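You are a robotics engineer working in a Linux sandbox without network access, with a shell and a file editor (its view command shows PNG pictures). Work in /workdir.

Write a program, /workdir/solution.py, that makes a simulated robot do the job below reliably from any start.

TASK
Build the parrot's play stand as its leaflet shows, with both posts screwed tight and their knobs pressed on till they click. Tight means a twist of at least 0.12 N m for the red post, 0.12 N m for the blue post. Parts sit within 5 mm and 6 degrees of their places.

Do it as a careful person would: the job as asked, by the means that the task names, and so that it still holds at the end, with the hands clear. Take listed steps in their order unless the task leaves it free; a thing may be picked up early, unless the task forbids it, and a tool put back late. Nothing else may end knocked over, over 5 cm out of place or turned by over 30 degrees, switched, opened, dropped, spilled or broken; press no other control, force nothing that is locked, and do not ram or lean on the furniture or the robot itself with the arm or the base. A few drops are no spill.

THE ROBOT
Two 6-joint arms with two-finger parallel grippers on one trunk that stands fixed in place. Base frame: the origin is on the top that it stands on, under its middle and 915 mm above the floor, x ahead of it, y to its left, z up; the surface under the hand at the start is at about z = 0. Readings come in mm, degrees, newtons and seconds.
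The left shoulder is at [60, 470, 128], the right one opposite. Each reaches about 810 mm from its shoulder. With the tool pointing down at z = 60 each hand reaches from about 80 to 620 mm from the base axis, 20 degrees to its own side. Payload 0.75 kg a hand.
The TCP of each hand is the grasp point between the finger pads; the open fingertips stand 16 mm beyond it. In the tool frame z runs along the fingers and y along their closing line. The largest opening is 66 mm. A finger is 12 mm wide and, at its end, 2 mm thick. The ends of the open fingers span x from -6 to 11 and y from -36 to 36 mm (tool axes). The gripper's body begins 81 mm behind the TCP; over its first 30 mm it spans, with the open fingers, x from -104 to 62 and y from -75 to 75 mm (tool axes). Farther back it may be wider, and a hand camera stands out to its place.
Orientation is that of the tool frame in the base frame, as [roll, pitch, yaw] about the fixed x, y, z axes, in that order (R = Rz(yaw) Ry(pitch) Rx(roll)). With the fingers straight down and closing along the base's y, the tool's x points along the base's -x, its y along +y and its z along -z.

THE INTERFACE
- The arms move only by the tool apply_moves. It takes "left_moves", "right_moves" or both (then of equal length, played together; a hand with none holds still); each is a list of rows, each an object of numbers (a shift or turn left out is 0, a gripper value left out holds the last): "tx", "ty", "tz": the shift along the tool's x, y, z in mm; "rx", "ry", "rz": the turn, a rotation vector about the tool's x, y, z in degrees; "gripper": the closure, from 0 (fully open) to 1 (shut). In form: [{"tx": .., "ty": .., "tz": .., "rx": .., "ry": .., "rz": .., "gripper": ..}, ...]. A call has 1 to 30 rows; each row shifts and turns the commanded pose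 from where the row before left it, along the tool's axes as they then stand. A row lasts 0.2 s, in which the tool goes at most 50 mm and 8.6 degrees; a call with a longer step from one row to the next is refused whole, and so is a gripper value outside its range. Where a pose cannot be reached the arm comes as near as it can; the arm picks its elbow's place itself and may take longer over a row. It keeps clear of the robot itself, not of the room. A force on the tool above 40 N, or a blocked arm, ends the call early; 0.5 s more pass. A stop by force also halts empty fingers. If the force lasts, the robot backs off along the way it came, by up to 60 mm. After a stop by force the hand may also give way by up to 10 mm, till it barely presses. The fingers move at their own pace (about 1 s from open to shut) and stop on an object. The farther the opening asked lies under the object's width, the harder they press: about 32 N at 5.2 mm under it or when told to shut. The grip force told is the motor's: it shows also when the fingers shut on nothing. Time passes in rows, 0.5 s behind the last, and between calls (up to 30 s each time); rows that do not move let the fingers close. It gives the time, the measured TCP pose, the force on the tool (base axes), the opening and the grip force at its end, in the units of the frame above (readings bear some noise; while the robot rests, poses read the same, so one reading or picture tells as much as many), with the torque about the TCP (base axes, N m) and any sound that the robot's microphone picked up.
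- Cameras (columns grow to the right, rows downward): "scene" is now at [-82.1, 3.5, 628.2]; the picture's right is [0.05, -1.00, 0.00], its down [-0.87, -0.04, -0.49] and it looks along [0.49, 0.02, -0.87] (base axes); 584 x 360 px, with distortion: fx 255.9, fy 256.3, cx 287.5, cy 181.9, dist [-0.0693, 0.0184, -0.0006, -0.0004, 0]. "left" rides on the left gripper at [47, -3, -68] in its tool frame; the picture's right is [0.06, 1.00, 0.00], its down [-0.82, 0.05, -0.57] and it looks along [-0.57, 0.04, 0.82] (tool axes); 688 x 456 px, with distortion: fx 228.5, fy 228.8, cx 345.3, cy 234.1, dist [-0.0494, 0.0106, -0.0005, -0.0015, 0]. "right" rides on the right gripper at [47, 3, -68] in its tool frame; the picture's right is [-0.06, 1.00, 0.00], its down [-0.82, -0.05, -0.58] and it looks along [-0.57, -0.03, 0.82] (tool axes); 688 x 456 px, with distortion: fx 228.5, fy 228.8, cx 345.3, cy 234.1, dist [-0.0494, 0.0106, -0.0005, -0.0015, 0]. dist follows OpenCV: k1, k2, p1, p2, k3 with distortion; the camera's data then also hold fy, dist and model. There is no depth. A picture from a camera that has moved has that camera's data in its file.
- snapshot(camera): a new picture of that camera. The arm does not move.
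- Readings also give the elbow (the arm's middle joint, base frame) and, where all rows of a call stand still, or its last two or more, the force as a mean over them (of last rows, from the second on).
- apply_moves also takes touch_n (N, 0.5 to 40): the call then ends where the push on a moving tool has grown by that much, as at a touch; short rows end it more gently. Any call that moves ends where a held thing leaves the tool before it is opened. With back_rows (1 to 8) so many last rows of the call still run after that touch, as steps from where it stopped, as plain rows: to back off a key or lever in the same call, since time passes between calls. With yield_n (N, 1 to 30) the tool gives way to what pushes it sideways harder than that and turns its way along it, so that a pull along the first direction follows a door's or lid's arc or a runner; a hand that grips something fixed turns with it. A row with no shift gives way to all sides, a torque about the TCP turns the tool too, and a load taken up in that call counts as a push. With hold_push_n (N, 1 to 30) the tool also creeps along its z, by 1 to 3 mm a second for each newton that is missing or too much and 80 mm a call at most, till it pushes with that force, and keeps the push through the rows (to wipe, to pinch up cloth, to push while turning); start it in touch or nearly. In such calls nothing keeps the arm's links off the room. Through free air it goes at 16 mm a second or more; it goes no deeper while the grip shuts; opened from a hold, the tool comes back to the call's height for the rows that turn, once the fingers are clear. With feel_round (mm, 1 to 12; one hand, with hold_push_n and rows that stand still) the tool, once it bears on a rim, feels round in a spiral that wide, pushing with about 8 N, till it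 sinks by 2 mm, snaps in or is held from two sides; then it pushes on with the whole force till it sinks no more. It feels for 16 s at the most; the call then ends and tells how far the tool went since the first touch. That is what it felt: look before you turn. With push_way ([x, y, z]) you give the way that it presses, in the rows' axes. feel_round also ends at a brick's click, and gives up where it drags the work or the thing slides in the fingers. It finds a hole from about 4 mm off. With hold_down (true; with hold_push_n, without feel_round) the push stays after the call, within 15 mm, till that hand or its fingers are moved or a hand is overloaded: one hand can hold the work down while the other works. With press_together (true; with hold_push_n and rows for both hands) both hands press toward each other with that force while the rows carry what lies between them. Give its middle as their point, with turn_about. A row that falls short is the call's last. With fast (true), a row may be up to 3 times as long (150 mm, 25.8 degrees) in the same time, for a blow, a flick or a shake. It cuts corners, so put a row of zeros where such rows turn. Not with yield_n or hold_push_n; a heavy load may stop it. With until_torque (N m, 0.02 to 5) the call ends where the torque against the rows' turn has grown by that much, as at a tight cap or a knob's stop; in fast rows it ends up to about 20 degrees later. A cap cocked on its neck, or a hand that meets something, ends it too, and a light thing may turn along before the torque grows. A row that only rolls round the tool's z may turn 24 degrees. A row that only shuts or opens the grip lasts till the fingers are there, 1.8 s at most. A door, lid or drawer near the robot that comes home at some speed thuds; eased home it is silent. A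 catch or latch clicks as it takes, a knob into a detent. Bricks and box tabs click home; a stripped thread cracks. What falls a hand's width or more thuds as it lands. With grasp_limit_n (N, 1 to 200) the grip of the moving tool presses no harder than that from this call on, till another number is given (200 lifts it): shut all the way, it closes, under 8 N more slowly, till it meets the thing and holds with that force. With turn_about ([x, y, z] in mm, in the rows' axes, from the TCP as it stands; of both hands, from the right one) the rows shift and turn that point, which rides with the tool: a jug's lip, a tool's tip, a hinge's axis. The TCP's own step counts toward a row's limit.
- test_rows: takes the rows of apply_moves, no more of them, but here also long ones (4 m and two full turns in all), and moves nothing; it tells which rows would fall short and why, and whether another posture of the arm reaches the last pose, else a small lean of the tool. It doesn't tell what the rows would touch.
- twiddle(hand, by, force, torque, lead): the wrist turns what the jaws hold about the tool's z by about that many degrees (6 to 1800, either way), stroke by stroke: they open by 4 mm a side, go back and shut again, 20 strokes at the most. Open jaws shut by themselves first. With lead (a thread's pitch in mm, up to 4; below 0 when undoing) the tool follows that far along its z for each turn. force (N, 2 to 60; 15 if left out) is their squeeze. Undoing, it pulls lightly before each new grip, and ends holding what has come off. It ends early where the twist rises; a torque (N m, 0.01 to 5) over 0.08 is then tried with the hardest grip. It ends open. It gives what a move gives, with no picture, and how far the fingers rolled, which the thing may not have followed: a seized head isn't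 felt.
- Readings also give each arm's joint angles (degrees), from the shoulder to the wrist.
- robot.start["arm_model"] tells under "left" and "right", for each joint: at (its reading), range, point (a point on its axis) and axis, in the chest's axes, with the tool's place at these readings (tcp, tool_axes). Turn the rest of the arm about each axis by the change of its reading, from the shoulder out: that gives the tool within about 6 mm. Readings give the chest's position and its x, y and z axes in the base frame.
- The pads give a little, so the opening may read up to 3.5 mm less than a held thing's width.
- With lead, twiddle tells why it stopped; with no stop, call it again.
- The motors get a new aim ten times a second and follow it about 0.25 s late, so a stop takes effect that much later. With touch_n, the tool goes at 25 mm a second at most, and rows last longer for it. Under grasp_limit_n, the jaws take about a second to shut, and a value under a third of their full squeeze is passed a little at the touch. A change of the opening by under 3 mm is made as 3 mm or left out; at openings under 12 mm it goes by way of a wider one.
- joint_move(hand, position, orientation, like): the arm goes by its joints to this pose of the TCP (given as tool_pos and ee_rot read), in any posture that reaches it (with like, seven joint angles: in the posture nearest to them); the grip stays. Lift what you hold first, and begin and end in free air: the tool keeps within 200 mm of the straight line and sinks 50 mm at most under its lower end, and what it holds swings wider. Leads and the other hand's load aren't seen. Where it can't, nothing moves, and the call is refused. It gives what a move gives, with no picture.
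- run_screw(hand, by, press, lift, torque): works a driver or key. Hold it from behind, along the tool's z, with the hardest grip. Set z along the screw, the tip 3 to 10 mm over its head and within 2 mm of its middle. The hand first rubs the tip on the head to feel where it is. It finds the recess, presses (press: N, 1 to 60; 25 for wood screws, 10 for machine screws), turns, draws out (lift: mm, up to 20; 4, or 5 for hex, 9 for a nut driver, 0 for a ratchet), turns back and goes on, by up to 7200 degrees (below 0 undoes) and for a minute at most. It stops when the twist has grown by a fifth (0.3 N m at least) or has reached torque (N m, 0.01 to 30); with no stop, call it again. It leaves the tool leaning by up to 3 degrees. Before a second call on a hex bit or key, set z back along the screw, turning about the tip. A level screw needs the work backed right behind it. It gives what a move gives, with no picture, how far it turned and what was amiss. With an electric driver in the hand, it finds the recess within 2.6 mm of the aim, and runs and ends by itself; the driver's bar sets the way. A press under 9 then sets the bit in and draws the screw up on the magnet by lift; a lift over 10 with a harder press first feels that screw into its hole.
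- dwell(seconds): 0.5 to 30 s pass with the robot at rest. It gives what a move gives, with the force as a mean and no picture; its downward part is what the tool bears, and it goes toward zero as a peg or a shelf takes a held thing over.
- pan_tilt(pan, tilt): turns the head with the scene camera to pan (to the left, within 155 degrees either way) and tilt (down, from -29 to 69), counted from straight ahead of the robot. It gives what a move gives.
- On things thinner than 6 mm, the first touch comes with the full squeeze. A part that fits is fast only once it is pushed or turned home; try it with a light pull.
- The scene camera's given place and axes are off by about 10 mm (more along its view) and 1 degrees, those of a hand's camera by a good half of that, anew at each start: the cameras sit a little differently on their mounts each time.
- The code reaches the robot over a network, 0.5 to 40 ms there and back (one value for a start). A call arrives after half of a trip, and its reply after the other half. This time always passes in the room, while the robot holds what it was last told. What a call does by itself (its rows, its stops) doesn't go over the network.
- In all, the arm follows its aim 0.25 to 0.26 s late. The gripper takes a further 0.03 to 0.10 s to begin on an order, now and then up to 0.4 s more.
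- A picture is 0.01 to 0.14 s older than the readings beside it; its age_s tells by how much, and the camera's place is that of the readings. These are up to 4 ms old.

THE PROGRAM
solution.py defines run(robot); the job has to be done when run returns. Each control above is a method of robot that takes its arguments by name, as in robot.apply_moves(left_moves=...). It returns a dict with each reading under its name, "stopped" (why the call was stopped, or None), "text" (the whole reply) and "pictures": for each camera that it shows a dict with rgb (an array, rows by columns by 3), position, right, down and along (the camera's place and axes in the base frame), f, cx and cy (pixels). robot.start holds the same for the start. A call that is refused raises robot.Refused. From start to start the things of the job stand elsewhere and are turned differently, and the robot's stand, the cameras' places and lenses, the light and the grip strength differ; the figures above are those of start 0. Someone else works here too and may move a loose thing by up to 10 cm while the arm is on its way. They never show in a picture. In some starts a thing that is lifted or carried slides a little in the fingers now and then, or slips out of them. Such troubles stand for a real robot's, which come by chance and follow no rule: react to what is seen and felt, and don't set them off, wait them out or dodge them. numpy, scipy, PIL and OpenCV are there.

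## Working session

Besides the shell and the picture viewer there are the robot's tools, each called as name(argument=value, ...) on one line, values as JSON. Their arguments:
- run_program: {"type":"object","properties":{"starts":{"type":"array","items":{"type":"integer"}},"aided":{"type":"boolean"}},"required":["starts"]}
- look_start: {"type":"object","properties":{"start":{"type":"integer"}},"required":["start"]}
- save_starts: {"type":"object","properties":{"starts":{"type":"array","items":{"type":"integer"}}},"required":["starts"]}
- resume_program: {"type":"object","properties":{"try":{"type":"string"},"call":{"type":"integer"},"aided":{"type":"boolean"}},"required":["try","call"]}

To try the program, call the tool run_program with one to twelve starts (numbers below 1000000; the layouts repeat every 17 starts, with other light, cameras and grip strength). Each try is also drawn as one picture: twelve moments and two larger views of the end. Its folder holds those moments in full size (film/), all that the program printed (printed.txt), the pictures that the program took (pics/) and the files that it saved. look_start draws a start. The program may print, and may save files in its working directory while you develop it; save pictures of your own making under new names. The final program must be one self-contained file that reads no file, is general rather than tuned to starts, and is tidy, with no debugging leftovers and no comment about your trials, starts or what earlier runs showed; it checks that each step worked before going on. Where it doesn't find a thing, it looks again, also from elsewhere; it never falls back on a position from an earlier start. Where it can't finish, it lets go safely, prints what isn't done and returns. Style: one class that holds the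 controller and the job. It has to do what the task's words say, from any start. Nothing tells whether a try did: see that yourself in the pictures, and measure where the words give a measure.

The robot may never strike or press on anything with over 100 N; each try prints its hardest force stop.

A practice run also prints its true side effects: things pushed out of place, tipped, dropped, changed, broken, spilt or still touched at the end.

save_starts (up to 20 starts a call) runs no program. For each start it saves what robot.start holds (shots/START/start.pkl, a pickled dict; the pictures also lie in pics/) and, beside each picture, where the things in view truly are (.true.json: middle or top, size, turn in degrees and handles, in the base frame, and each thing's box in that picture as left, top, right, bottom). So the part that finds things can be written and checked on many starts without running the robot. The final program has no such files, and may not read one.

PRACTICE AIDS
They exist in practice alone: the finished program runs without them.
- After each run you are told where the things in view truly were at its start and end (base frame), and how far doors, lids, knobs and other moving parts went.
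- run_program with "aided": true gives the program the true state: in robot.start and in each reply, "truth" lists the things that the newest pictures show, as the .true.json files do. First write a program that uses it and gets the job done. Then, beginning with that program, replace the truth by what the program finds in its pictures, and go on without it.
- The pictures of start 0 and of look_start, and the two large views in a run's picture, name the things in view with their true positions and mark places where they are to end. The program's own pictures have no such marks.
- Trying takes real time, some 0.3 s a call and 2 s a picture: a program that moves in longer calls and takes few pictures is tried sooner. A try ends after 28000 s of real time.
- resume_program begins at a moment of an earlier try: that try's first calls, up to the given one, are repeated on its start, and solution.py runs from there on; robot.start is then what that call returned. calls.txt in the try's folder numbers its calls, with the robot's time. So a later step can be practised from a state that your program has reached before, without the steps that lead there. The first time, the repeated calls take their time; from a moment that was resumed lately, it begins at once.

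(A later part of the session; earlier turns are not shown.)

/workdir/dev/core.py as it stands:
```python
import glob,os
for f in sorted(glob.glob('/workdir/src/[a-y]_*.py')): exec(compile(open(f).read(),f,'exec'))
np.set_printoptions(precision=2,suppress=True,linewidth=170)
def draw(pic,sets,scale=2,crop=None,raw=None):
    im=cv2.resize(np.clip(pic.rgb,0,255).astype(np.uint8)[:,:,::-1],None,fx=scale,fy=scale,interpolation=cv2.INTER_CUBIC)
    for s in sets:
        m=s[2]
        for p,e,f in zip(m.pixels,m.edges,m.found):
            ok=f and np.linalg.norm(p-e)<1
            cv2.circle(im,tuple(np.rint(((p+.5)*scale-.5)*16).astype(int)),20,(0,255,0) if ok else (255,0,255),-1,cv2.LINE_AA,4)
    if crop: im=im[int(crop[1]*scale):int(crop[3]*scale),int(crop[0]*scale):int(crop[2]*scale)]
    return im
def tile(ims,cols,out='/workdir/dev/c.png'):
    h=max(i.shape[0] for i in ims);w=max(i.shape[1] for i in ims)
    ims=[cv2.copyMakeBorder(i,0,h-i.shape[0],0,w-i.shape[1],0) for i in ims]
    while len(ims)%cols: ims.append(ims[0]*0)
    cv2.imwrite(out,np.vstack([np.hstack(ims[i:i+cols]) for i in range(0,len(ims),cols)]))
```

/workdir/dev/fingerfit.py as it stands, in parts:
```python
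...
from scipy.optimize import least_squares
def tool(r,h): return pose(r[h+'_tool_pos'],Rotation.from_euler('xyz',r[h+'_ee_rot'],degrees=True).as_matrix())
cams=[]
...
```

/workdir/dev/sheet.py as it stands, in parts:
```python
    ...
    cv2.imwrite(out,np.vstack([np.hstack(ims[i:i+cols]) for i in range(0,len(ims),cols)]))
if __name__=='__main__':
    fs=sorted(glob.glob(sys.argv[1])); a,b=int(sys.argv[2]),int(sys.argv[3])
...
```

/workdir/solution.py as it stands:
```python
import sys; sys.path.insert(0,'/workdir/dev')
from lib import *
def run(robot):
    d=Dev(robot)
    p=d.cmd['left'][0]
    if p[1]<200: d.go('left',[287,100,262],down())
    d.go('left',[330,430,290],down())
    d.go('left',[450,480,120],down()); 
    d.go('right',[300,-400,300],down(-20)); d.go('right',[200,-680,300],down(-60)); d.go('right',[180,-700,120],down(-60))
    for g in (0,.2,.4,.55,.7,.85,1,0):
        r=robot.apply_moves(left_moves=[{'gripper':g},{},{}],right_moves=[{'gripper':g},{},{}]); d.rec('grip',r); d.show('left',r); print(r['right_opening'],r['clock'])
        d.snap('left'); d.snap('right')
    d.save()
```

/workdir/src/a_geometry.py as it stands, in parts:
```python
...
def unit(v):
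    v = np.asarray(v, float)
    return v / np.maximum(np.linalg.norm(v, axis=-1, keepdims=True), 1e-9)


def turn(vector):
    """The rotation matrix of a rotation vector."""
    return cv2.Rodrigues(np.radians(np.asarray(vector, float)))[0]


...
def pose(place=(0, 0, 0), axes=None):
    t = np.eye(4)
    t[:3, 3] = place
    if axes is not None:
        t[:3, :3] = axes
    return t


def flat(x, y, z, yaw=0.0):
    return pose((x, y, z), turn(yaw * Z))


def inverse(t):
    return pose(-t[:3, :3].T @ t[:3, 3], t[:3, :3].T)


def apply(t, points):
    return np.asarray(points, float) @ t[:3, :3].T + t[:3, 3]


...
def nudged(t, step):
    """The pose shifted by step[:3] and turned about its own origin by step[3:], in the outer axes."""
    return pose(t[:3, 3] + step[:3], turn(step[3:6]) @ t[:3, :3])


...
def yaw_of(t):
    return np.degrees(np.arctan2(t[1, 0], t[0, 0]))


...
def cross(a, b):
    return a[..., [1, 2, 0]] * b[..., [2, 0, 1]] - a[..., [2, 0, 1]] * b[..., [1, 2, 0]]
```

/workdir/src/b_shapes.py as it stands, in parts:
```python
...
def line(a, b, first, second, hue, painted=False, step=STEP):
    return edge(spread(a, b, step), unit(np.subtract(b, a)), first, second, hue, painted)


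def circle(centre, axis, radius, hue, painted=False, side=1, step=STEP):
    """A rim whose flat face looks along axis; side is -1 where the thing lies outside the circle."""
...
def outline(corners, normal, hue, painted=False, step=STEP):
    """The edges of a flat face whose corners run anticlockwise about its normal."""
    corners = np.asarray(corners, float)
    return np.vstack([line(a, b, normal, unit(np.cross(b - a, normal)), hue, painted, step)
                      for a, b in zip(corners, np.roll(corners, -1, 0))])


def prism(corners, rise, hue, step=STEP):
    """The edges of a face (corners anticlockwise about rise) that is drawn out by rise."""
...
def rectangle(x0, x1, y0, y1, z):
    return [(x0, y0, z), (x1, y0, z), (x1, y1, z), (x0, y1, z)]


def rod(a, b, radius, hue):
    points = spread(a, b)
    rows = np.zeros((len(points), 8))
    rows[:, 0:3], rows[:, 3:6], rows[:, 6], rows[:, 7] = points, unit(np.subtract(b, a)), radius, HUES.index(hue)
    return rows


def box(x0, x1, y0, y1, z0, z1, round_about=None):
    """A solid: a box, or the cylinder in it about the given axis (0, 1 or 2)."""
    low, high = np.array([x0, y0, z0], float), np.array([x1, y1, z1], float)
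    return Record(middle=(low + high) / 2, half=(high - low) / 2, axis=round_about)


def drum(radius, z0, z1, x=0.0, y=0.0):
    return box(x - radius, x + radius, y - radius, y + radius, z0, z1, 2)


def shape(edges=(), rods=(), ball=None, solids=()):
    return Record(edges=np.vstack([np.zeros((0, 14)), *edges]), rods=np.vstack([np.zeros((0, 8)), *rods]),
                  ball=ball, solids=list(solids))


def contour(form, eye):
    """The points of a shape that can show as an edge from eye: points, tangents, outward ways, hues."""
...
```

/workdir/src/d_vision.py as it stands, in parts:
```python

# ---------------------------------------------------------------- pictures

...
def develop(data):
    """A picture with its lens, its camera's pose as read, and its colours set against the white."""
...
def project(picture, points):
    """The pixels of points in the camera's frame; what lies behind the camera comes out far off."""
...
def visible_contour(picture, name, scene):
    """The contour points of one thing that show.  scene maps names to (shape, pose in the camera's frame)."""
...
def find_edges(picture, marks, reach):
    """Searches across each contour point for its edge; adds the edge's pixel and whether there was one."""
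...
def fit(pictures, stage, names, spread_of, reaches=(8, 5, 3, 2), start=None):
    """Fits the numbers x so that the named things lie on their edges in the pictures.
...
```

View /workdir/dev/c.png

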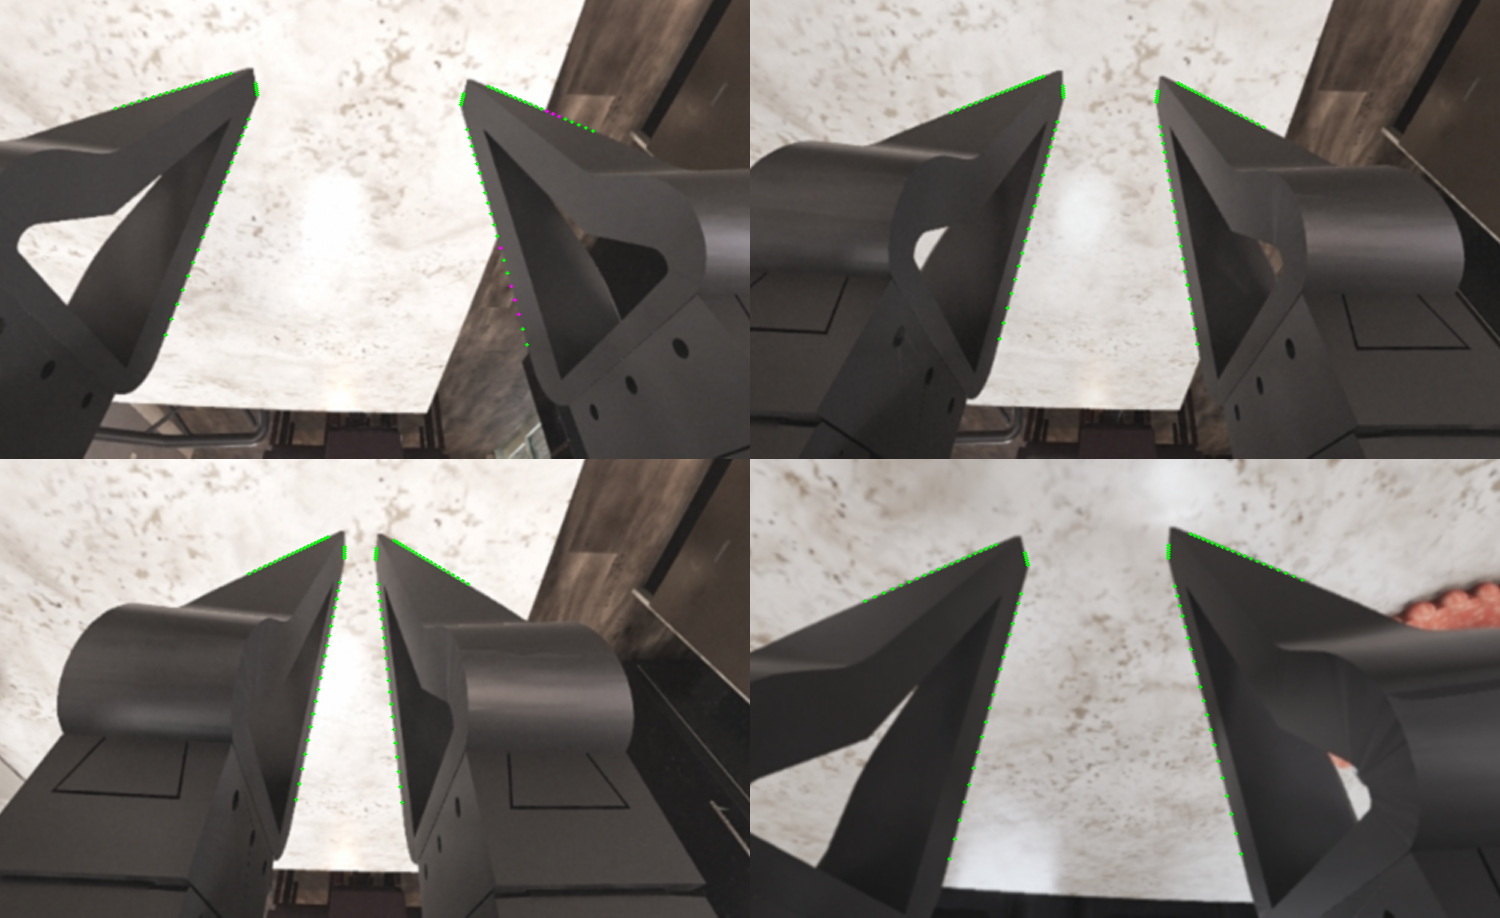

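```bash
cd /workdir
cat > dev/dims.py <<'E'
import sys;sys.path.insert(0,'dev')
from core import *
import pickle,json,copy
D=dict(H=24,dx=108,dy=76,dr=27,sx=45,sw=4.3,sy0=-100.5,sy1=40,BX=140,BY=110,cx=101,cy=-55,cr=29,ci=26,
 pb=172,pr=11,pin=5,rr=24,rc=2,ri=13,kr=15.5,kz=10.5,px=108,pb2=12,ph=5.5,prr=9,t0=50,dt=28,nw=5.2,nd=11.5,nc=17.5,sl=70,gl=40,gr=7.5,gp=5,cur=28,cub=21,
 Lx0=-133,Lx1=140,Ly0=-95,Ly1=170,Rx0=-245,Rx1=40,Ry0=-45,Ry1=225,th=12)
def shapes(d):
    g=Record(**d);S={}
    S['base']=shape([prism(rectangle(-g.BX,g.BX,-g.BY,g.BY,0),g.H*Z,'wood',5.1),circle((-g.dx,g.dy,g.H),Z,g.dr,'red',True),circle((g.dx,g.dy,g.H),Z,g.dr,'blue',True),
        *[outline(rectangle(s*g.sx-g.sw,s*g.sx+g.sw,g.sy0,g.sy1,g.H),Z,'dark',True) for s in(1,-1)],
        *[circle((s*g.cx,g.cy,35),Z,g.cr,'steel') for s in(1,-1)],*[circle((s*g.cx,g.cy,35),Z,g.ci,'steel',side=-1) for s in(1,-1)]],solids=[box(-140,140,-110,110,0,g.H)])
    for c in('red','blue'):
        S[c+' post']=shape([circle((0,0,g.pb),Z,g.pr,c),circle((0,0,205),Z,g.pin,'wood')],[rod((0,0,25),(0,0,g.pb),g.pr,c),rod((0,0,g.pb),(0,0,204),g.pin,'wood')],solids=[drum(g.pr,12,g.pb),drum(g.pin,g.pb,205)])
        S[c+' knob']=shape(ball=(np.array([0,0,g.kz]),g.kr,c),solids=[drum(11,0,21)])
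    for c in('green','yellow'):
        e=[]
        for z,up in((16,1),(0,-1)):
            k=circle((0,0,z-up*g.rc),up*Z,g.rr,c,step=2);k[:,6:9]=unit(k[:,6:9]+k[:,9:12]);e.append(k)
            k=circle((0,0,z),up*Z,g.rr-g.rc,c,step=2);k[:,9:12]=unit(k[:,6:9]+k[:,9:12]);e.append(k)
        e.append(circle((0,0,16-g.rc),Z,g.ri,c,side=-1,step=2))
        S[c+' chew ring']=shape(e,[rod((0,0,2),(0,0,14),g.rr,c)],solids=[])
    S['perch']=shape([*[prism(rectangle(s*g.px-g.pb2,s*g.px+g.pb2,-12,12,0),18*Z,'wood') for s in(1,-1)],*[circle((s*g.px,0,18),Z,g.ph,'dark',True,step=2) for s in(1,-1)]],[rod((-96,0,9),(96,0,9),g.prr,'wood')],solids=[box(-120,-96,-12,12,0,18),box(96,120,-12,12,0,18),box(-96,96,-9,9,0,18,0)])
    P=[(-g.sl,0),(g.sl,0)];so=[]
    for k in(3,2,1,0):
        t=g.t0+k*g.dt;m=(k-1.5)*35+g.nc-17.5;P+=[((k-1)*35 if k<3 else g.sl,t),(m+g.nw,t),(m+g.nw,t-g.nd),(m-g.nw,t-g.nd),(m-g.nw,t),((k-2)*35 if k else -g.sl,t)]
        so+=[box(-4,4,(k-2)*35,70,0,t-g.nd),box(-4,4,(k-2)*35,m-g.nw,0,t),box(-4,4,m+g.nw,(k-1)*35,0,t)]
    e=prism([(-4,y,z) for y,z in P],8*X,'orange');e=e[(e[:,2]>11)|(np.abs(e[:,1])>45)]
    S['ladder side']=shape([e],solids=so)
    S['ladder rung']=shape([*[circle((s*g.gl,0,0),s*X,g.gr,'wood',step=2) for s in(1,-1)],*[circle((s*55,0,0),s*X,g.gp,'wood',step=2) for s in(1,-1)]],[rod((-g.gl,0,0),(g.gl,0,0),g.gr,'wood'),*[rod((s*g.gl,0,0),(s*55,0,0),g.gp,'wood') for s in(1,-1)]],solids=[box(-g.gl,g.gl,-g.gr,g.gr,-g.gr,g.gr,0),box(-55,55,-g.gp,g.gp,-g.gp,g.gp,0)])
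    S['treat cup']=shape([circle((0,0,35),Z,g.cur,'steel',True),circle((0,0,1),Z,g.cub,'steel',True)])
    for n,(x0,x1,y0,y1) in(('L',(g.Lx0,g.Lx1,g.Ly0,g.Ly1)),('R',(g.Rx0,g.Rx1,g.Ry0,g.Ry1))):
        e=prism(rectangle(x0,x1,y0,y1,0),g.th*Z,'tray',6.1);k=np.minimum(np.minimum(e[:,0]-x0,x1-e[:,0]),99)+np.minimum(e[:,1]-y0,y1-e[:,1])
        S[n]=shape([e[k>20]])
    return S
def mask(p,mount,o):
    T=inverse(mount)
    for s in(1,-1):
        P=np.array([(-38,9.8,-80),(-2.4,0,16),(8,0,17),(8,2.5,15),(17,23,-33),(20,60,-37),(20,120,-50)],float);P[:,1]=s*(P[:,1]+o/2)
        px=project(p,apply(T,P));px=np.vstack([px,[345+s*900,700],[px[0,0],700]])
        m=np.zeros_like(p.free);cv2.fillPoly(m,[np.rint(px).astype(np.int32)],1);p.free[cv2.dilate(m,np.ones((7,7)))>0]=0
def finger_shape(o):
    E=[]
    for s in(1,-1):
        f=lambda P:(np.array(P)+[0,o/2,0])*[1,s,1]
        for a,b,out in(((7,0,16),(-2.4,0,15.9),(0,-s,.3)),((-2.4,0,15.9),(-28.86,7.25,-55),(-.3,-s,0)),((7.84,2.43,14),(15.29,19.91,-25),(1,s,0))):
            E.append(line(f(a),f(b),(.3,0,-1),out,'finger',True,step=2))
    return shape(E)
def tool(r,h): return pose(r[h+'_tool_pos'],Rotation.from_euler('xyz',r[h+'_ee_rot'],degrees=True).as_matrix())
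def mount_of(pics,m0):
    F=finger_shape(66)
    r=fit(pics,lambda x:[{'f':(F,inverse(nudged(m0,x)))}]*len(pics),['f'],[8,8,8,.4,.4,.4],(40,30,20,12,8,4,2,2))
    return nudged(m0,r.x),r
if __name__=='__main__':
    L=pickle.load(open('runs/004_start1/log.pkl','rb'))
    things={}
    for i,t in enumerate(L[59]['r']['truth']):
        n=t['name'];x,y,z=t['centre'];n='base' if 'base' in n else n
        things[n+(str(i) if 'ladder' in n or 'cup' in n else '')]=[n,flat(x,y,12.5 if 'rung' in n else t['foot_top_z'][0],t['yaw']+(90 if 'rung' in n else 0))]
    things['L']=['L',flat(262,197,0,-1)];things['R']=['R',flat(419,-479,0,8)]
    S=shapes(D);V=[]
    mounts={}
    for h in('left','right'):
        sn=[e for e in L if e['what']=='snap' and e['cam']==h]
        m0=inverse(tool(L[0]['r'],h))@develop(L[0]['r']['pictures'][h]).pose
        mounts[h],r=mount_of([develop(e['r']['pictures'][h]) for e in sn[:4]],m0);print(h,r.x,r.share)
        for i,e in enumerate(L):
            if e['what']=='snap' and e['cam']==h and i<68:
                p=develop(e['r']['pictures'][h]);mask(p,mounts[h],66);T=p.pose@inverse(m0)@mounts[h]
                st=lambda x:[{k:(S[n],inverse(nudged(T,x))@P) for k,(n,P) in things.items()}]
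                r=fit([p],st,[k for k in things if k not in'LR' and 'cup' not in k],[8,8,8,3,3,3],(40,30,20,14,8,5,3,2))
                V.append([p,nudged(T,r.x),i,h,e['last']]);print(i,r.x,round(sum(r.matched.values())/sum(r.shown.values()),2))
    keys=list(D);free=[k for k in things if k!='base']
    for reach in(14,8,5,3,2,2,2):
        S=shapes(D);Sd=[shapes({**D,k:D[k]+.002}) for k in keys];nd=len(keys);nt=4*len(free);N=nd+nt+6*len(V)
        A=np.diag(np.r_[np.full(nd,.05),np.full(nt,.3),np.full(6*len(V),.01)]);b=np.zeros(N);sets=[]
        for vi,(p,T,*_) in enumerate(V):
            sc={k:(S[n],inverse(T)@P) for k,(n,P) in things.items()};ss=[]
            for k,(n,P) in things.items():
                m=find_edges(p,visible_contour(p,k,sc),reach);ss.append((0,k,m))
                if m.found.sum()<3: continue
                f=lambda T_,P_,pts:((project(p,apply(inverse(T_)@P_,pts))-m.edges)*m.normals).sum(1)
                r0=f(T,P,m.points);J=np.zeros((len(r0),N))
                for j in range(6): J[:,nd+nt+6*vi+j]=(f(nudged(T,.01*np.eye(6)[j]),P,m.points)-r0)/.01
                if k in free and k not in 'LR':
                    for jj,j in enumerate((0,1,2,5)):
                        if j!=2 or 'rung' in k or 'post' in k and 0: J[:,nd+4*free.index(k)+jj]=(f(T,nudged(P,.01*np.eye(6)[j]),m.points)-r0)/.01
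                elif k in free: J[:,nd+4*free.index(k)+3]=(f(T,nudged(P,.01*np.eye(6)[5]),m.points)-r0)/.01
                eye=(inverse(P)@T)[:3,3];c0=contour(S[n],eye)[0];idx=np.linalg.norm(c0[None]-m.points[:,None],axis=2).argmin(1)
                for j in range(nd):
                    c1=contour(Sd[j][n],eye)[0]
                    if len(c1)==len(c0) and np.abs(c1-c0).max()<.1 and np.abs(c1-c0).max()>0: J[:,j]=(f(T,P,c1[idx])-r0)/.002
                w=m.found*m.weights/(1+(r0/max(reach/3,.5))**2)**1.5
                A+=J.T@(J*w[:,None]);b+=J.T@(w*r0)
            sets.append(ss)
        for k in('BX','BY'): A[keys.index(k),keys.index(k)]+=1e6
        x=-np.linalg.solve(A,b)
        for j,k in enumerate(keys): D[k]+=x[j]
        for j,k in enumerate(free): u=x[nd+4*j:nd+4*j+4];things[k][1]=nudged(things[k][1],np.r_[u[:3],0,0,u[3]])
        for vi in range(len(V)): V[vi][1]=nudged(V[vi][1],x[nd+nt+6*vi:][:6])
    print({k:round(float(v),2) for k,v in D.items()})
    for k,(n,P) in things.items(): print(k,P[:3,3],round(yaw_of(P),2))
    pickle.dump(([v[1:] for v in V],mounts),open('dev/poses004.pkl','wb'))
    tile([draw(V[i][0],sets[i],1.25,(0,0,688,350)) for i in(1,6,15,19,28,30)],2)
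E
time python3 dev/dims.py
```

```text
left [-8.51  1.54  6.08  0.58 -0.31  0.31] {'f': np.float64(0.9496124031007752)}
59 [ 3.1   8.22  2.03  1.    2.75 -2.77] 0.78
61 [ 4.35  7.22  1.13  1.22  2.64 -1.98] 0.81
63 [ 5.16  7.44  2.7   1.15  3.29 -1.92] 0.82
65 [ 4.79  7.06  2.95  1.99  2.56 -1.6 ] 0.81
67 [ 9.74 10.57  0.13  3.58  0.72 -0.23] 0.91
right [ 2.34 -2.67 -1.76 -0.21  0.3   0.24] {'f': np.float64(0.9288461538461539)}
5 [-4.7   0.15  1.55  3.47  1.16 -2.84] 0.67
7 [-5.   -0.98  1.86  3.35  1.61 -3.13] 0.67
9 [-1.47  0.05  3.34  2.75  1.49 -3.94] 0.74
11 [-5.1  -1.23 -0.86  3.42  1.29 -3.83] 0.65
13 [-4.57 -3.68 -3.44  3.6   1.89 -3.79] 0.73
15 [-4.25 -2.67 -2.88  3.7   2.17 -4.45] 0.77
17 [-4.25 -0.4  -2.52  3.45  1.26 -4.37] 0.61
19 [ 9.21  7.21 -2.73  1.04  4.   -6.35] 0.51
21 [-4.39  3.26  0.76  2.6   1.21 -4.59] 0.67
23 [-6.31  0.8  -1.14  2.6   2.21 -4.18] 0.64
25 [-3.9  -0.82  0.62  3.23  2.17 -3.81] 0.67
27 [-3.08 -2.27 -0.53  3.95  1.8  -3.29] 0.67
29 [-2.11 -5.2  -4.19  3.67  2.45 -3.46] 0.72
31 [-3.37  3.48 -1.38  3.66 -0.71 -3.07] 0.76
33 [-3.82  4.25 -0.23  3.42 -0.64 -4.31] 0.72
35 [-4.22  3.19 -0.35  3.36 -0.71 -4.9 ] 0.63
37 [-5.31  1.47 -3.78  3.23 -1.14 -4.98] 0.66
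39 [-0.42  1.88  1.48  3.12 -1.4  -5.32] 0.57
41 [-5.01  3.11 -2.71  4.08 -0.6  -3.97] 0.65
43 [-4.74  2.8  -0.76  4.52  0.64 -3.65] 0.6
45 [-5.26  3.83 -1.61  4.   -0.35 -3.26] 0.78
47 [-2.8  -0.24 -1.81  2.9  -0.71 -3.45] 0.77
49 [-3.09 -2.44 -4.86  4.01  0.17 -3.29] 0.72
51 [-3.25  0.4  -2.79  3.12 -1.31 -3.26] 0.77
53 [-2.39  1.7  -0.35  2.49 -1.57 -4.63] 0.72
55 [-2.3   2.05 -0.63  2.99 -1.67 -3.59] 0.84
57 [-4.15  2.41 -1.3   3.66 -0.67 -2.54] 0.73
{'H': 26.01, 'dx': 108.3, 'dy': 72.48, 'dr': 28.8, 'sx': 45.08, 'sw': 4.23, 'sy0': -100.39, 'sy1': 40.6, 'BX': 140.0, 'BY': 110.0, 'cx': 100.4, 'cy': -55.92, 'cr': 26.44, 'ci': 26.49, 'pb': 173.88, 'pr': 10.79, 'pin': 4.82, 'rr': 24.0, 'rc': 2.34, 'ri': 12.05, 'kr': 15.78, 'kz': 11.87, 'px': 108.19, 'pb2': 12.03, 'ph': 5.44, 'prr': 8.79, 't0': 49.9, 'dt': 28.14, 'nw': 5.31, 'nd': 12.06, 'nc': 17.38, 'sl': 70.04, 'gl': 39.27, 'gr': 7.5, 'gp': 4.33, 'cur': 27.44, 'cub': 21.06, 'Lx0': -131.61, 'Lx1': 137.88, 'Ly0': -87.23, 'Ly1': 168.42, 'Rx0': -245.02, 'Rx1': 34.83, 'Ry0': -44.15, 'Ry1': 221.35, 'th': 12.72}
base [267. -90.   0.] -90.0
ladder side1 [ 362.45 -367.41    5.  ] 8.42
ladder side2 [ 422.02 -358.55    5.  ] 8.39
ladder rung3 [ 254.94 -328.17   12.25] 8.37
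ladder rung4 [ 263.81 -387.93   12.07] 8.36
ladder rung5 [ 272.76 -447.79   12.01] 8.43
ladder rung6 [ 281.52 -507.68   12.06] 8.47
treat cup7 [181.96 325.36   5.  ] -90.99
treat cup8 [179.17 235.23   5.  ] -90.98
yellow chew ring [ 419.9  -481.02    5.  ] -81.96
green chew ring [261.84 197.63   5.  ] -91.03
perch [265.25 135.18   5.  ] -1.4
red post [355.29 320.66   8.  ] -91.0
red knob [267.16 333.03   5.  ] -91.0
blue post [353.36 245.49   8.  ] -91.0
blue knob [265.67 270.79   5.  ] -91.01
L [262. 197.   0.] -1.54
R [ 419. -479.    0.] 8.39
real	0m39.074s
user	1m0.309s
sys	0m0.673s
```

View /workdir/dev/c.png

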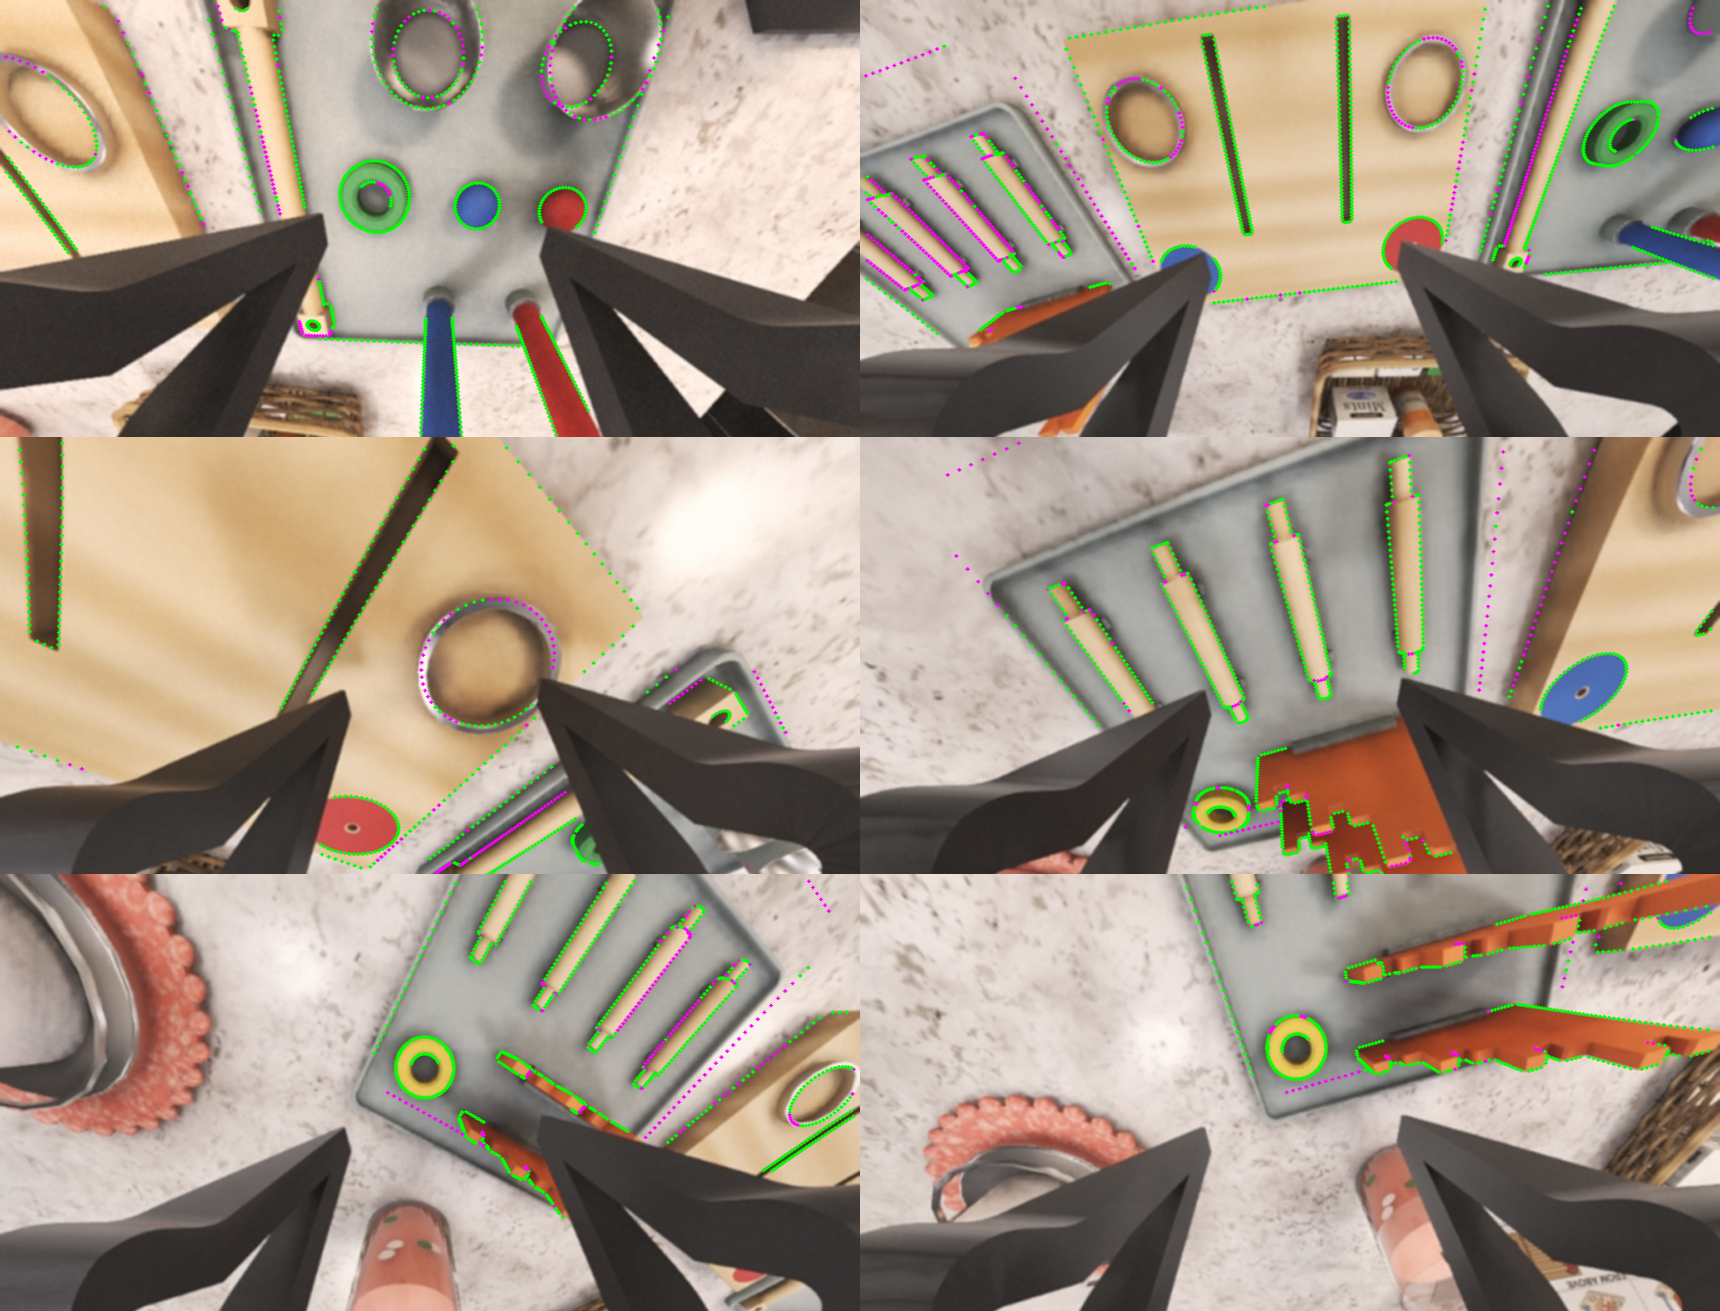

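```bash
cd /workdir && python3 - <<'E'
s=open('dev/dims.py').read()
s=s.replace("H=24,dx=108,dy=76,dr=27","H=26,dx=108,dy=72,dr=28.7").replace("cx=101,cy=-55,cr=29,ci=26","cx=100,cy=-55,cr=30,ci=26,cz=35").replace("pb=172","pb=174").replace("ri=13,kr=15.5,kz=10.5","ri=12,kr=15.6,kz=11.5").replace("nd=11.5","nd=12").replace("gl=40,gr=7.5,gp=5","gl=39.3,gr=7.5,gp=4.4")
s=s.replace("Lx0=-133,Lx1=140,Ly0=-95,Ly1=170,Rx0=-245,Rx1=40,Ry0=-45,Ry1=225,th=12","Lx0=-131,Lx1=138,Ly0=-92,Ly1=168,Rx0=-215,Rx1=50,Ry0=-44,Ry1=206,th=12.5")
s=s.replace("circle((s*g.cx,g.cy,35),Z,g.cr,'steel')","circle((s*g.cx,g.cy,g.cz),Z,g.cr,'steel')").replace("circle((s*g.cx,g.cy,35),Z,g.ci,'steel',side=-1)","circle((s*g.cx,g.cy,g.cz),Z,g.ci,'steel',side=-1)")
s=s.replace("for k in('BX','BY'): A[keys.index(k),keys.index(k)]+=1e6","""for j,k in enumerate(free):
            for u in(0,1): A[nd+4*j+u,nd+4*j+u]+=300;b[nd+4*j+u]+=300*(things[k][1][u,3]-T0[k][u])""")
s=s.replace("keys=list(D);","T0={k:v[1][:3,3].copy() for k,v in things.items()};keys=list(D);")
s=s.replace("(40,30,20,14,8,5,3,2))\n                V.append","(40,30,20,14,8,5,3,2))\n                V.append").replace(";print(i,r.x,round(sum(r.matched.values())/sum(r.shown.values()),2))","")
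s=s.replace("T=p.pose@inverse(m0)@mounts[h]","T=nudged(p.pose@inverse(m0)@mounts[h],np.array([-4,0,0,3.3,.7,-3.8] if h=='right' else [4,7,2,1,2.7,-2]))")
s=s.replace("[8,8,8,3,3,3],(40,30,20,14,8,5,3,2)","[8,8,8,3,3,3],(20,14,8,5,3,2)")
s=s.replace("    for k,(n,P) in things.items(): print(k,P[:3,3],round(yaw_of(P),2))\n","    print([(k,(P[:3,3]-T0[k]).round(1).tolist()) for k,(n,P) in things.items()])\n")
s=s.replace("(0,0,688,350)) for i in(1,6,15,19,28,30)],2)","(0,0,688,300)) for i in(3,13,18,28)],2)")
open('dev/dims.py','w').write(s)
E
python3 dev/dims.py
cat > dev/layout.py <<'E'
import sys;sys.path.insert(0,'dev')
from core import *
import json
A={}
for s in range(17):
    T=json.load(open(f'shots/{s}/pics/000_scene.true.json'))['things']
    for ref in('green chew ring','yellow chew ring'):
        r=[t for t in T if t['name']==ref][0];idx=[i for i,t in enumerate(T) if i and (t['centre'][1]>0)==(r['centre'][1]>0)]
        for i in idx: A.setdefault((T[i]['name'],i),[]).append(apply(inverse(flat(*r['centre'][:2],0,r['yaw']+90)),T[i]['centre'])[:2])
for k,v in A.items(): print(k,np.mean(v,0),np.std(v,0))
E
python3 dev/layout.py
```

```text
left [-8.51  1.54  6.08  0.58 -0.31  0.31] {'f': np.float64(0.9496124031007752)}
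right [ 2.34 -2.67 -1.76 -0.21  0.3   0.24] {'f': np.float64(0.9288461538461539)}
{'H': 26.01, 'dx': 107.98, 'dy': 72.19, 'dr': 28.69, 'sx': 44.94, 'sw': 4.22, 'sy0': -100.15, 'sy1': 40.39, 'BX': 139.52, 'BY': 109.66, 'cx': 100.0, 'cy': -55.85, 'cr': 26.83, 'ci': 26.69, 'cz': 33.88, 'pb': 173.45, 'pr': 10.76, 'pin': 4.78, 'rr': 23.9, 'rc': 2.3, 'ri': 11.98, 'kr': 15.74, 'kz': 11.86, 'px': 107.91, 'pb2': 11.98, 'ph': 5.47, 'prr': 8.72, 't0': 49.77, 'dt': 27.94, 'nw': 5.28, 'nd': 11.97, 'nc': 17.27, 'sl': 69.58, 'gl': 39.03, 'gr': 7.5, 'gp': 4.28, 'cur': 27.12, 'cub': 20.97, 'Lx0': -128.27, 'Lx1': 137.26, 'Ly0': -87.56, 'Ly1': 167.13, 'Rx0': -211.56, 'Rx1': 56.92, 'Ry0': -41.51, 'Ry1': 212.04, 'th': 13.07}
[('base', [0.0, 0.0, 0.0]), ('ladder side1', [-0.0, -0.0, 0.0]), ('ladder side2', [0.1, -0.1, 0.0]), ('ladder rung3', [0.0, -0.1, -0.3]), ('ladder rung4', [-0.1, 0.3, -0.5]), ('ladder rung5', [-0.0, -0.0, -0.4]), ('ladder rung6', [0.0, -0.2, 0.2]), ('treat cup7', [0.0, 0.0, 0.0]), ('treat cup8', [0.1, -0.0, 0.0]), ('yellow chew ring', [0.0, 0.0, 0.0]), ('green chew ring', [-0.1, 0.0, 0.0]), ('perch', [0.0, -0.1, 0.0]), ('red post', [0.0, -0.0, 0.0]), ('red knob', [-0.1, 0.0, 0.0]), ('blue post', [-0.0, 0.0, 0.0]), ('blue knob', [0.1, 0.0, 0.0]), ('L', [0.0, 0.0, 0.0]), ('R', [0.0, 0.0, 0.0])]
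('treat cup', 7) [-83.23 124.84] [0.79 0.56]
('treat cup', 8) [-83.2   34.79] [0.41 0.6 ]
('green chew ring', 10) [-0. -0.] [0. 0.]
('perch', 11) [  4.9  -62.17] [0.4  0.32]
('red post', 12) [ 89.78 125.01] [0.69 0.6 ]
('red knob', 13) [  1.83 135.01] [0.79 0.36]
('blue post', 14) [89.98 50.04] [0.47 0.59]
('blue knob', 15) [ 1.77 72.94] [0.33 0.3 ]
('ladder side', 1) [-39.92 119.88] [0.8 0.5]
('ladder side', 2) [ 20.04 119.77] [0.79 0.37]
('ladder rung', 3) [-139.94  173.86] [0.86 0.71]
('ladder rung', 4) [-139.96  113.93] [0.71 0.76]
('ladder rung', 5) [-139.87   53.79] [0.4  0.75]
('ladder rung', 6) [-140.1    -6.05] [0.42 0.72]
('yellow chew ring', 9) [-0.  0.] [0. 0.]
```

View /workdir/dev/c.png

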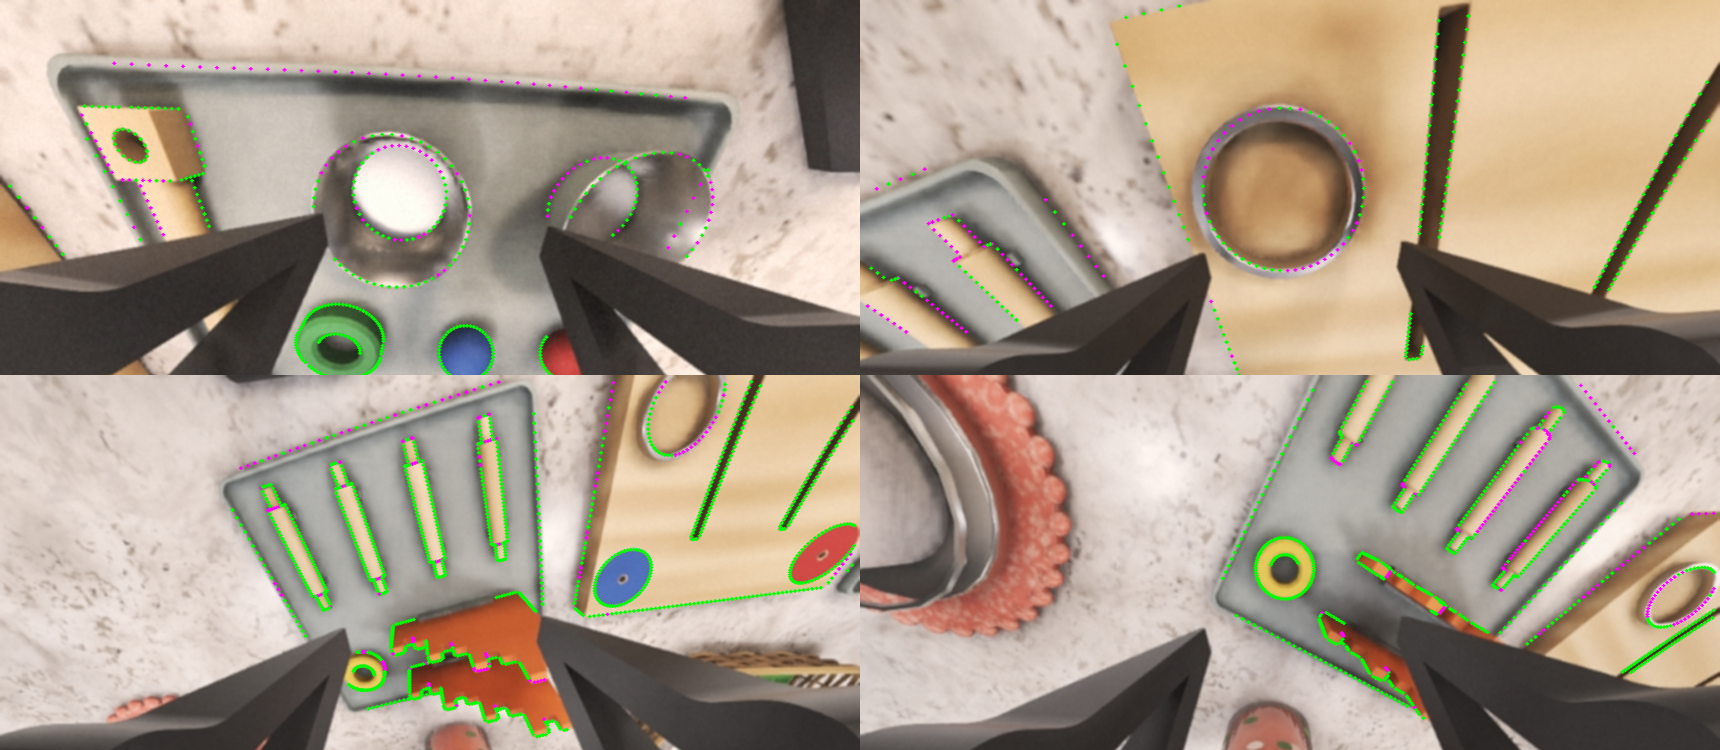

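```bash
cd /workdir
cat > src/e_arm.py <<'E'


# ---------------------------------------------------------------- the arms

SHOULDERS = {'left': np.array([60.0, 470.0, 128.0]), 'right': np.array([60.0, -470.0, 128.0])}
MIRROR = {'left': np.array([-1, 1, 1, -1, 1, -1]), 'right': np.ones(6)}
UPPER_ARM, ELBOW_BEND, FOREARM, HAND = 305.94, 11.31, 300.0, 200.0
JOINT_LOW, JOINT_HIGH = np.array([-170, -100, 17, -170, -100, -172]), np.array([170, 68, 170, 170, 123, 172])
TOOL_AT_ZERO = np.diag([1.0, 1.0, 1.0])


def joints_of(reading, hand):
    """The six joint angles, counted alike for both arms."""
    return np.delete(np.array(reading[hand + '_joint angles'], float), 2) * MIRROR[hand]


def links(hand, q):
    """The tool's pose, and a point and the axis of each joint."""
    base = turn(q[0] * Z)
    elbow = SHOULDERS[hand] + base @ turn((q[1] + ELBOW_BEND) * Y) @ Z * UPPER_ARM
    fore = base @ turn((q[1] + q[2]) * Y)
    wrist = elbow + fore[:, 2] * FOREARM
    rolled = fore @ turn(q[3] * Z)
    axes = rolled @ turn(q[4] * Y) @ turn(q[5] * Z)
    points = np.array([SHOULDERS[hand], SHOULDERS[hand], elbow, wrist, wrist, wrist])
    return (pose(wrist + axes[:, 2] * HAND, axes), points,
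            np.array([Z, base[:, 1], base[:, 1], fore[:, 2], rolled[:, 1], axes[:, 2]]))
E
cat > dev/kin.py <<'E'
import sys;sys.path.insert(0,'dev')
from core import *
import pickle
from scipy.optimize import least_squares
V,mounts=pickle.load(open('dev/poses004.pkl','rb'))
def tool(r,h): return pose(r[h+'_tool_pos'],Rotation.from_euler('xyz',r[h+'_ee_rot'],degrees=True).as_matrix())
for T,i,h,r in V[2:5]+V[10:13]: print(h,gap(links(h,joints_of(r,h))[0],tool(r,h)))
def torques(h,q):
    T,P,A=links(h,q)
    C=np.array([(P[1]+P[2])/2,(P[2]+P[3])/2,apply(T,[-10,0,-120])]);m=np.array([.8,.75,.9])
    first=[0,0,1,2,2,2]
    return np.array([sum(np.cross(C[k]-P[j],-Z*m[k]*9.81e-3)@A[j] for k in range(first[j],3)) for j in range(6)])
D=[(inverse(np.eye(4))@T@inverse(mounts[h]),joints_of(r,h),tool(r,h),i) for T,i,h,r in V if h=='right']
h='right'
for name,n in(('offsets+mount',12),('+sag',18)):
    def res(x):
        R=[]
        for Tt,q,Tr,i in D:
            dq=x[:6]+(x[12:18]*torques(h,q) if n>12 else 0)
            Tp=links(h,q+dq)[0]@inverse(links(h,q)[0])@Tr@nudged(np.eye(4),x[6:12])
            R.append(gap(Tp,Tt)/[1,1,1,.3,.3,.3])
        return np.r_[np.concatenate(R),x[:6]/3,x[6:9]/2,x[9:12]/.5,x[12:]/2]
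    s=least_squares(res,np.zeros(n),loss='soft_l1');E=s.fun[:6*len(D)].reshape(-1,6)*[1,1,1,.3,.3,.3];print(name,s.x,'\n rms',E.std(0))
for (Tt,q,Tr,i),e in zip(D,E):
    T,P,A=links(h,q);J=np.r_[np.radians(np.cross(A,T[:3,3]-P)).T,A.T];print(i,e,np.linalg.solve(J,e),torques(h,q).round(1))
E
python3 dev/kin.py
```

```text
left [-0.46  0.86 -0.02  0.06  0.05  0.06]
left [-0.26  0.33  0.3   0.   -0.08  0.14]
left [-0.02  0.8  -0.09  0.07 -0.03  0.04]
right [-0.27 -0.48 -0.17  0.07 -0.   -0.03]
right [-0.15  0.28  0.72  0.14 -0.01 -0.08]
right [ 0.1  -0.17  0.84  0.06 -0.16 -0.05]
offsets+mount [-0.91 -0.66  0.76  3.27 -1.4   1.96  1.95 -1.29 -0.23 -0.31 -0.38  0.06] 
 rms [1.27 0.99 0.82 0.13 0.11 0.07]
+sag [-0.91 -0.94  0.91  3.26 -1.39  1.96  1.66 -1.16  0.01 -0.3  -0.35  0.06 -0.    0.03 -0.02  0.19  0.01  0.  ] 
 rms [1.21 1.04 0.68 0.14 0.12 0.07]
5 [-0.26 -0.37  0.27  0.07 -0.03 -0.04] [-0.02 -0.13  0.11  0.02 -0.05  0.02] [ 0.   5.   3.8  0.1  0.1 -0. ]
7 [-0.73 -0.21  0.19  0.15 -0.08 -0.01] [ 0.07 -0.23  0.3   0.01 -0.23  0.08] [ 0.   6.5  3.8  0.1  0.  -0. ]
9 [-0.62 -0.04 -0.17  0.17  0.   -0.02] [ 0.02 -0.17  0.3   0.11 -0.27 -0.06] [ 0.   7.1  3.6 -0.1 -0.1 -0. ]
11 [-2.    0.38 -0.23  0.13 -0.17  0.04] [ 0.27 -0.25  0.43 -0.04 -0.38  0.23] [ 0.   7.2  3.6 -0.  -0.  -0. ]
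13 [-2.94 -0.11  0.06  0.19 -0.14  0.02] [ 0.33 -0.44  0.67  0.01 -0.44  0.36] [ 0.   7.2  3.6  0.  -0.  -0. ]
15 [-2.19  0.2   0.48  0.2  -0.03 -0.01] [ 0.25 -0.31  0.36  0.08 -0.25  0.2 ] [ 0.   5.8  3.5 -0.1  0.2 -0. ]
17 [-1.66  0.06 -0.26  0.06 -0.06 -0.04] [ 0.19 -0.21  0.35 -0.   -0.23  0.23] [ 0.   5.8  3.4 -0.   0.1 -0. ]
19 [ 0.1   0.05 -0.5   0.09  0.15 -0.14] [-0.09  0.09 -0.03  0.19 -0.02 -0.04] [ 0.   6.   3.3  0.1  0.1 -0. ]
21 [-0.41  0.67 -0.03  0.01 -0.05  0.02] [ 0.14  0.04 -0.05 -0.05 -0.02  0.15] [ 0.   4.8  3.2  0.1  0.  -0. ]
23 [-1.41  1.03  0.53 -0.02 -0.02  0.03] [ 0.29  0.06 -0.19  0.03  0.24  0.18] [ 0.   4.8  3.1  0.3 -0.  -0. ]
25 [-1.89  0.35  0.5   0.1  -0.08  0.05] [ 0.23 -0.18  0.21 -0.04 -0.15  0.2 ] [ 0.   7.9  3.7  0.   0.1 -0. ]
27 [-1.68 -0.7  -0.28  0.54  0.02  0.25] [ 0.01 -0.8   1.52  0.29 -1.18 -0.26] [ 0.   8.8  3.8  0.   0.1 -0. ]
29 [-2.97 -1.4  -0.05  0.28 -0.08  0.02] [ 0.21 -0.72  1.12  0.06 -0.65  0.3 ] [ 0.   7.1  3.6  0.  -0.   0. ]
31 [ 1.34 -1.5   0.54  0.03  0.21 -0.  ] [-0.53  0.29 -0.33  0.1   0.23 -0.53] [0.  2.5 3.8 0.  0.1 0. ]
33 [ 0.7  -1.02  0.58  0.05  0.1   0.01] [-0.37  0.08 -0.19  0.09  0.19 -0.41] [0.  2.4 3.6 0.  0.1 0. ]
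35 [ 0.31 -0.9   0.21 -0.03  0.1   0.01] [-0.25  0.03 -0.08  0.01  0.15 -0.26] [0.  2.8 3.1 0.  0.1 0. ]
37 [-0.94 -1.49 -0.23  0.17 -0.14 -0.05] [-0.49 -0.32  0.33  0.18 -0.18 -0.55] [ 0.   2.5  3.1 -0.1  0.1  0. ]
39 [ 1.11 -3.    0.09  0.29  0.4   0.03] [-1.16  0.38 -0.35  0.43  0.34 -1.44] [0.  2.5 3.1 0.1 0.  0. ]
41 [ 0.49 -0.49  0.93  0.02  0.07 -0.04] [-0.23 -0.02 -0.2   0.17  0.24 -0.32] [ 0.   2.1  3.7  0.1  0.3 -0. ]
43 [ 0.04 -0.3   1.38 -0.02  0.07 -0.07] [-0.07 -0.17 -0.23  0.36  0.42 -0.4 ] [0.  1.6 3.8 0.2 0.4 0. ]
45 [ 0.35 -0.87  0.94 -0.04  0.15 -0.11] [-0.24  0.08 -0.26  0.05  0.33 -0.16] [0.  2.4 3.9 0.1 0.2 0. ]
47 [ 0.06 -1.68 -1.05  0.13  0.08 -0.04] [-0.29 -0.02  0.25  0.05 -0.17 -0.28] [ 0.   6.1  3.6 -0.  -0.2 -0. ]
49 [-1.44 -2.2  -0.48  0.23 -0.04 -0.02] [-0.35 -0.46  0.63  0.18 -0.34 -0.31] [ 0.   5.   3.7  0.  -0.   0. ]
51 [ 0.11 -2.38 -1.82  0.22  0.09  0.13] [-0.46  0.09  0.23  0.14 -0.3  -0.59] [ 0.   5.4  3.7  0.  -0.   0. ]
53 [ 0.64 -2.46 -1.1  -0.16  0.19 -0.02] [-0.29  0.34 -0.23 -0.19  0.07 -0.17] [ 0.   5.3  3.4 -0.   0.1  0. ]
55 [ 0.8  -2.13 -0.9  -0.16  0.12  0.  ] [-0.23  0.27 -0.15 -0.18 -0.01 -0.21] [ 0.   5.   3.8 -0.   0.1  0. ]
57 [ 0.86 -1.54  0.1   0.02  0.1  -0.03] [-0.43  0.11 -0.12  0.05  0.09 -0.39] [ 0.   3.   3.8  0.   0.1 -0. ]
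```

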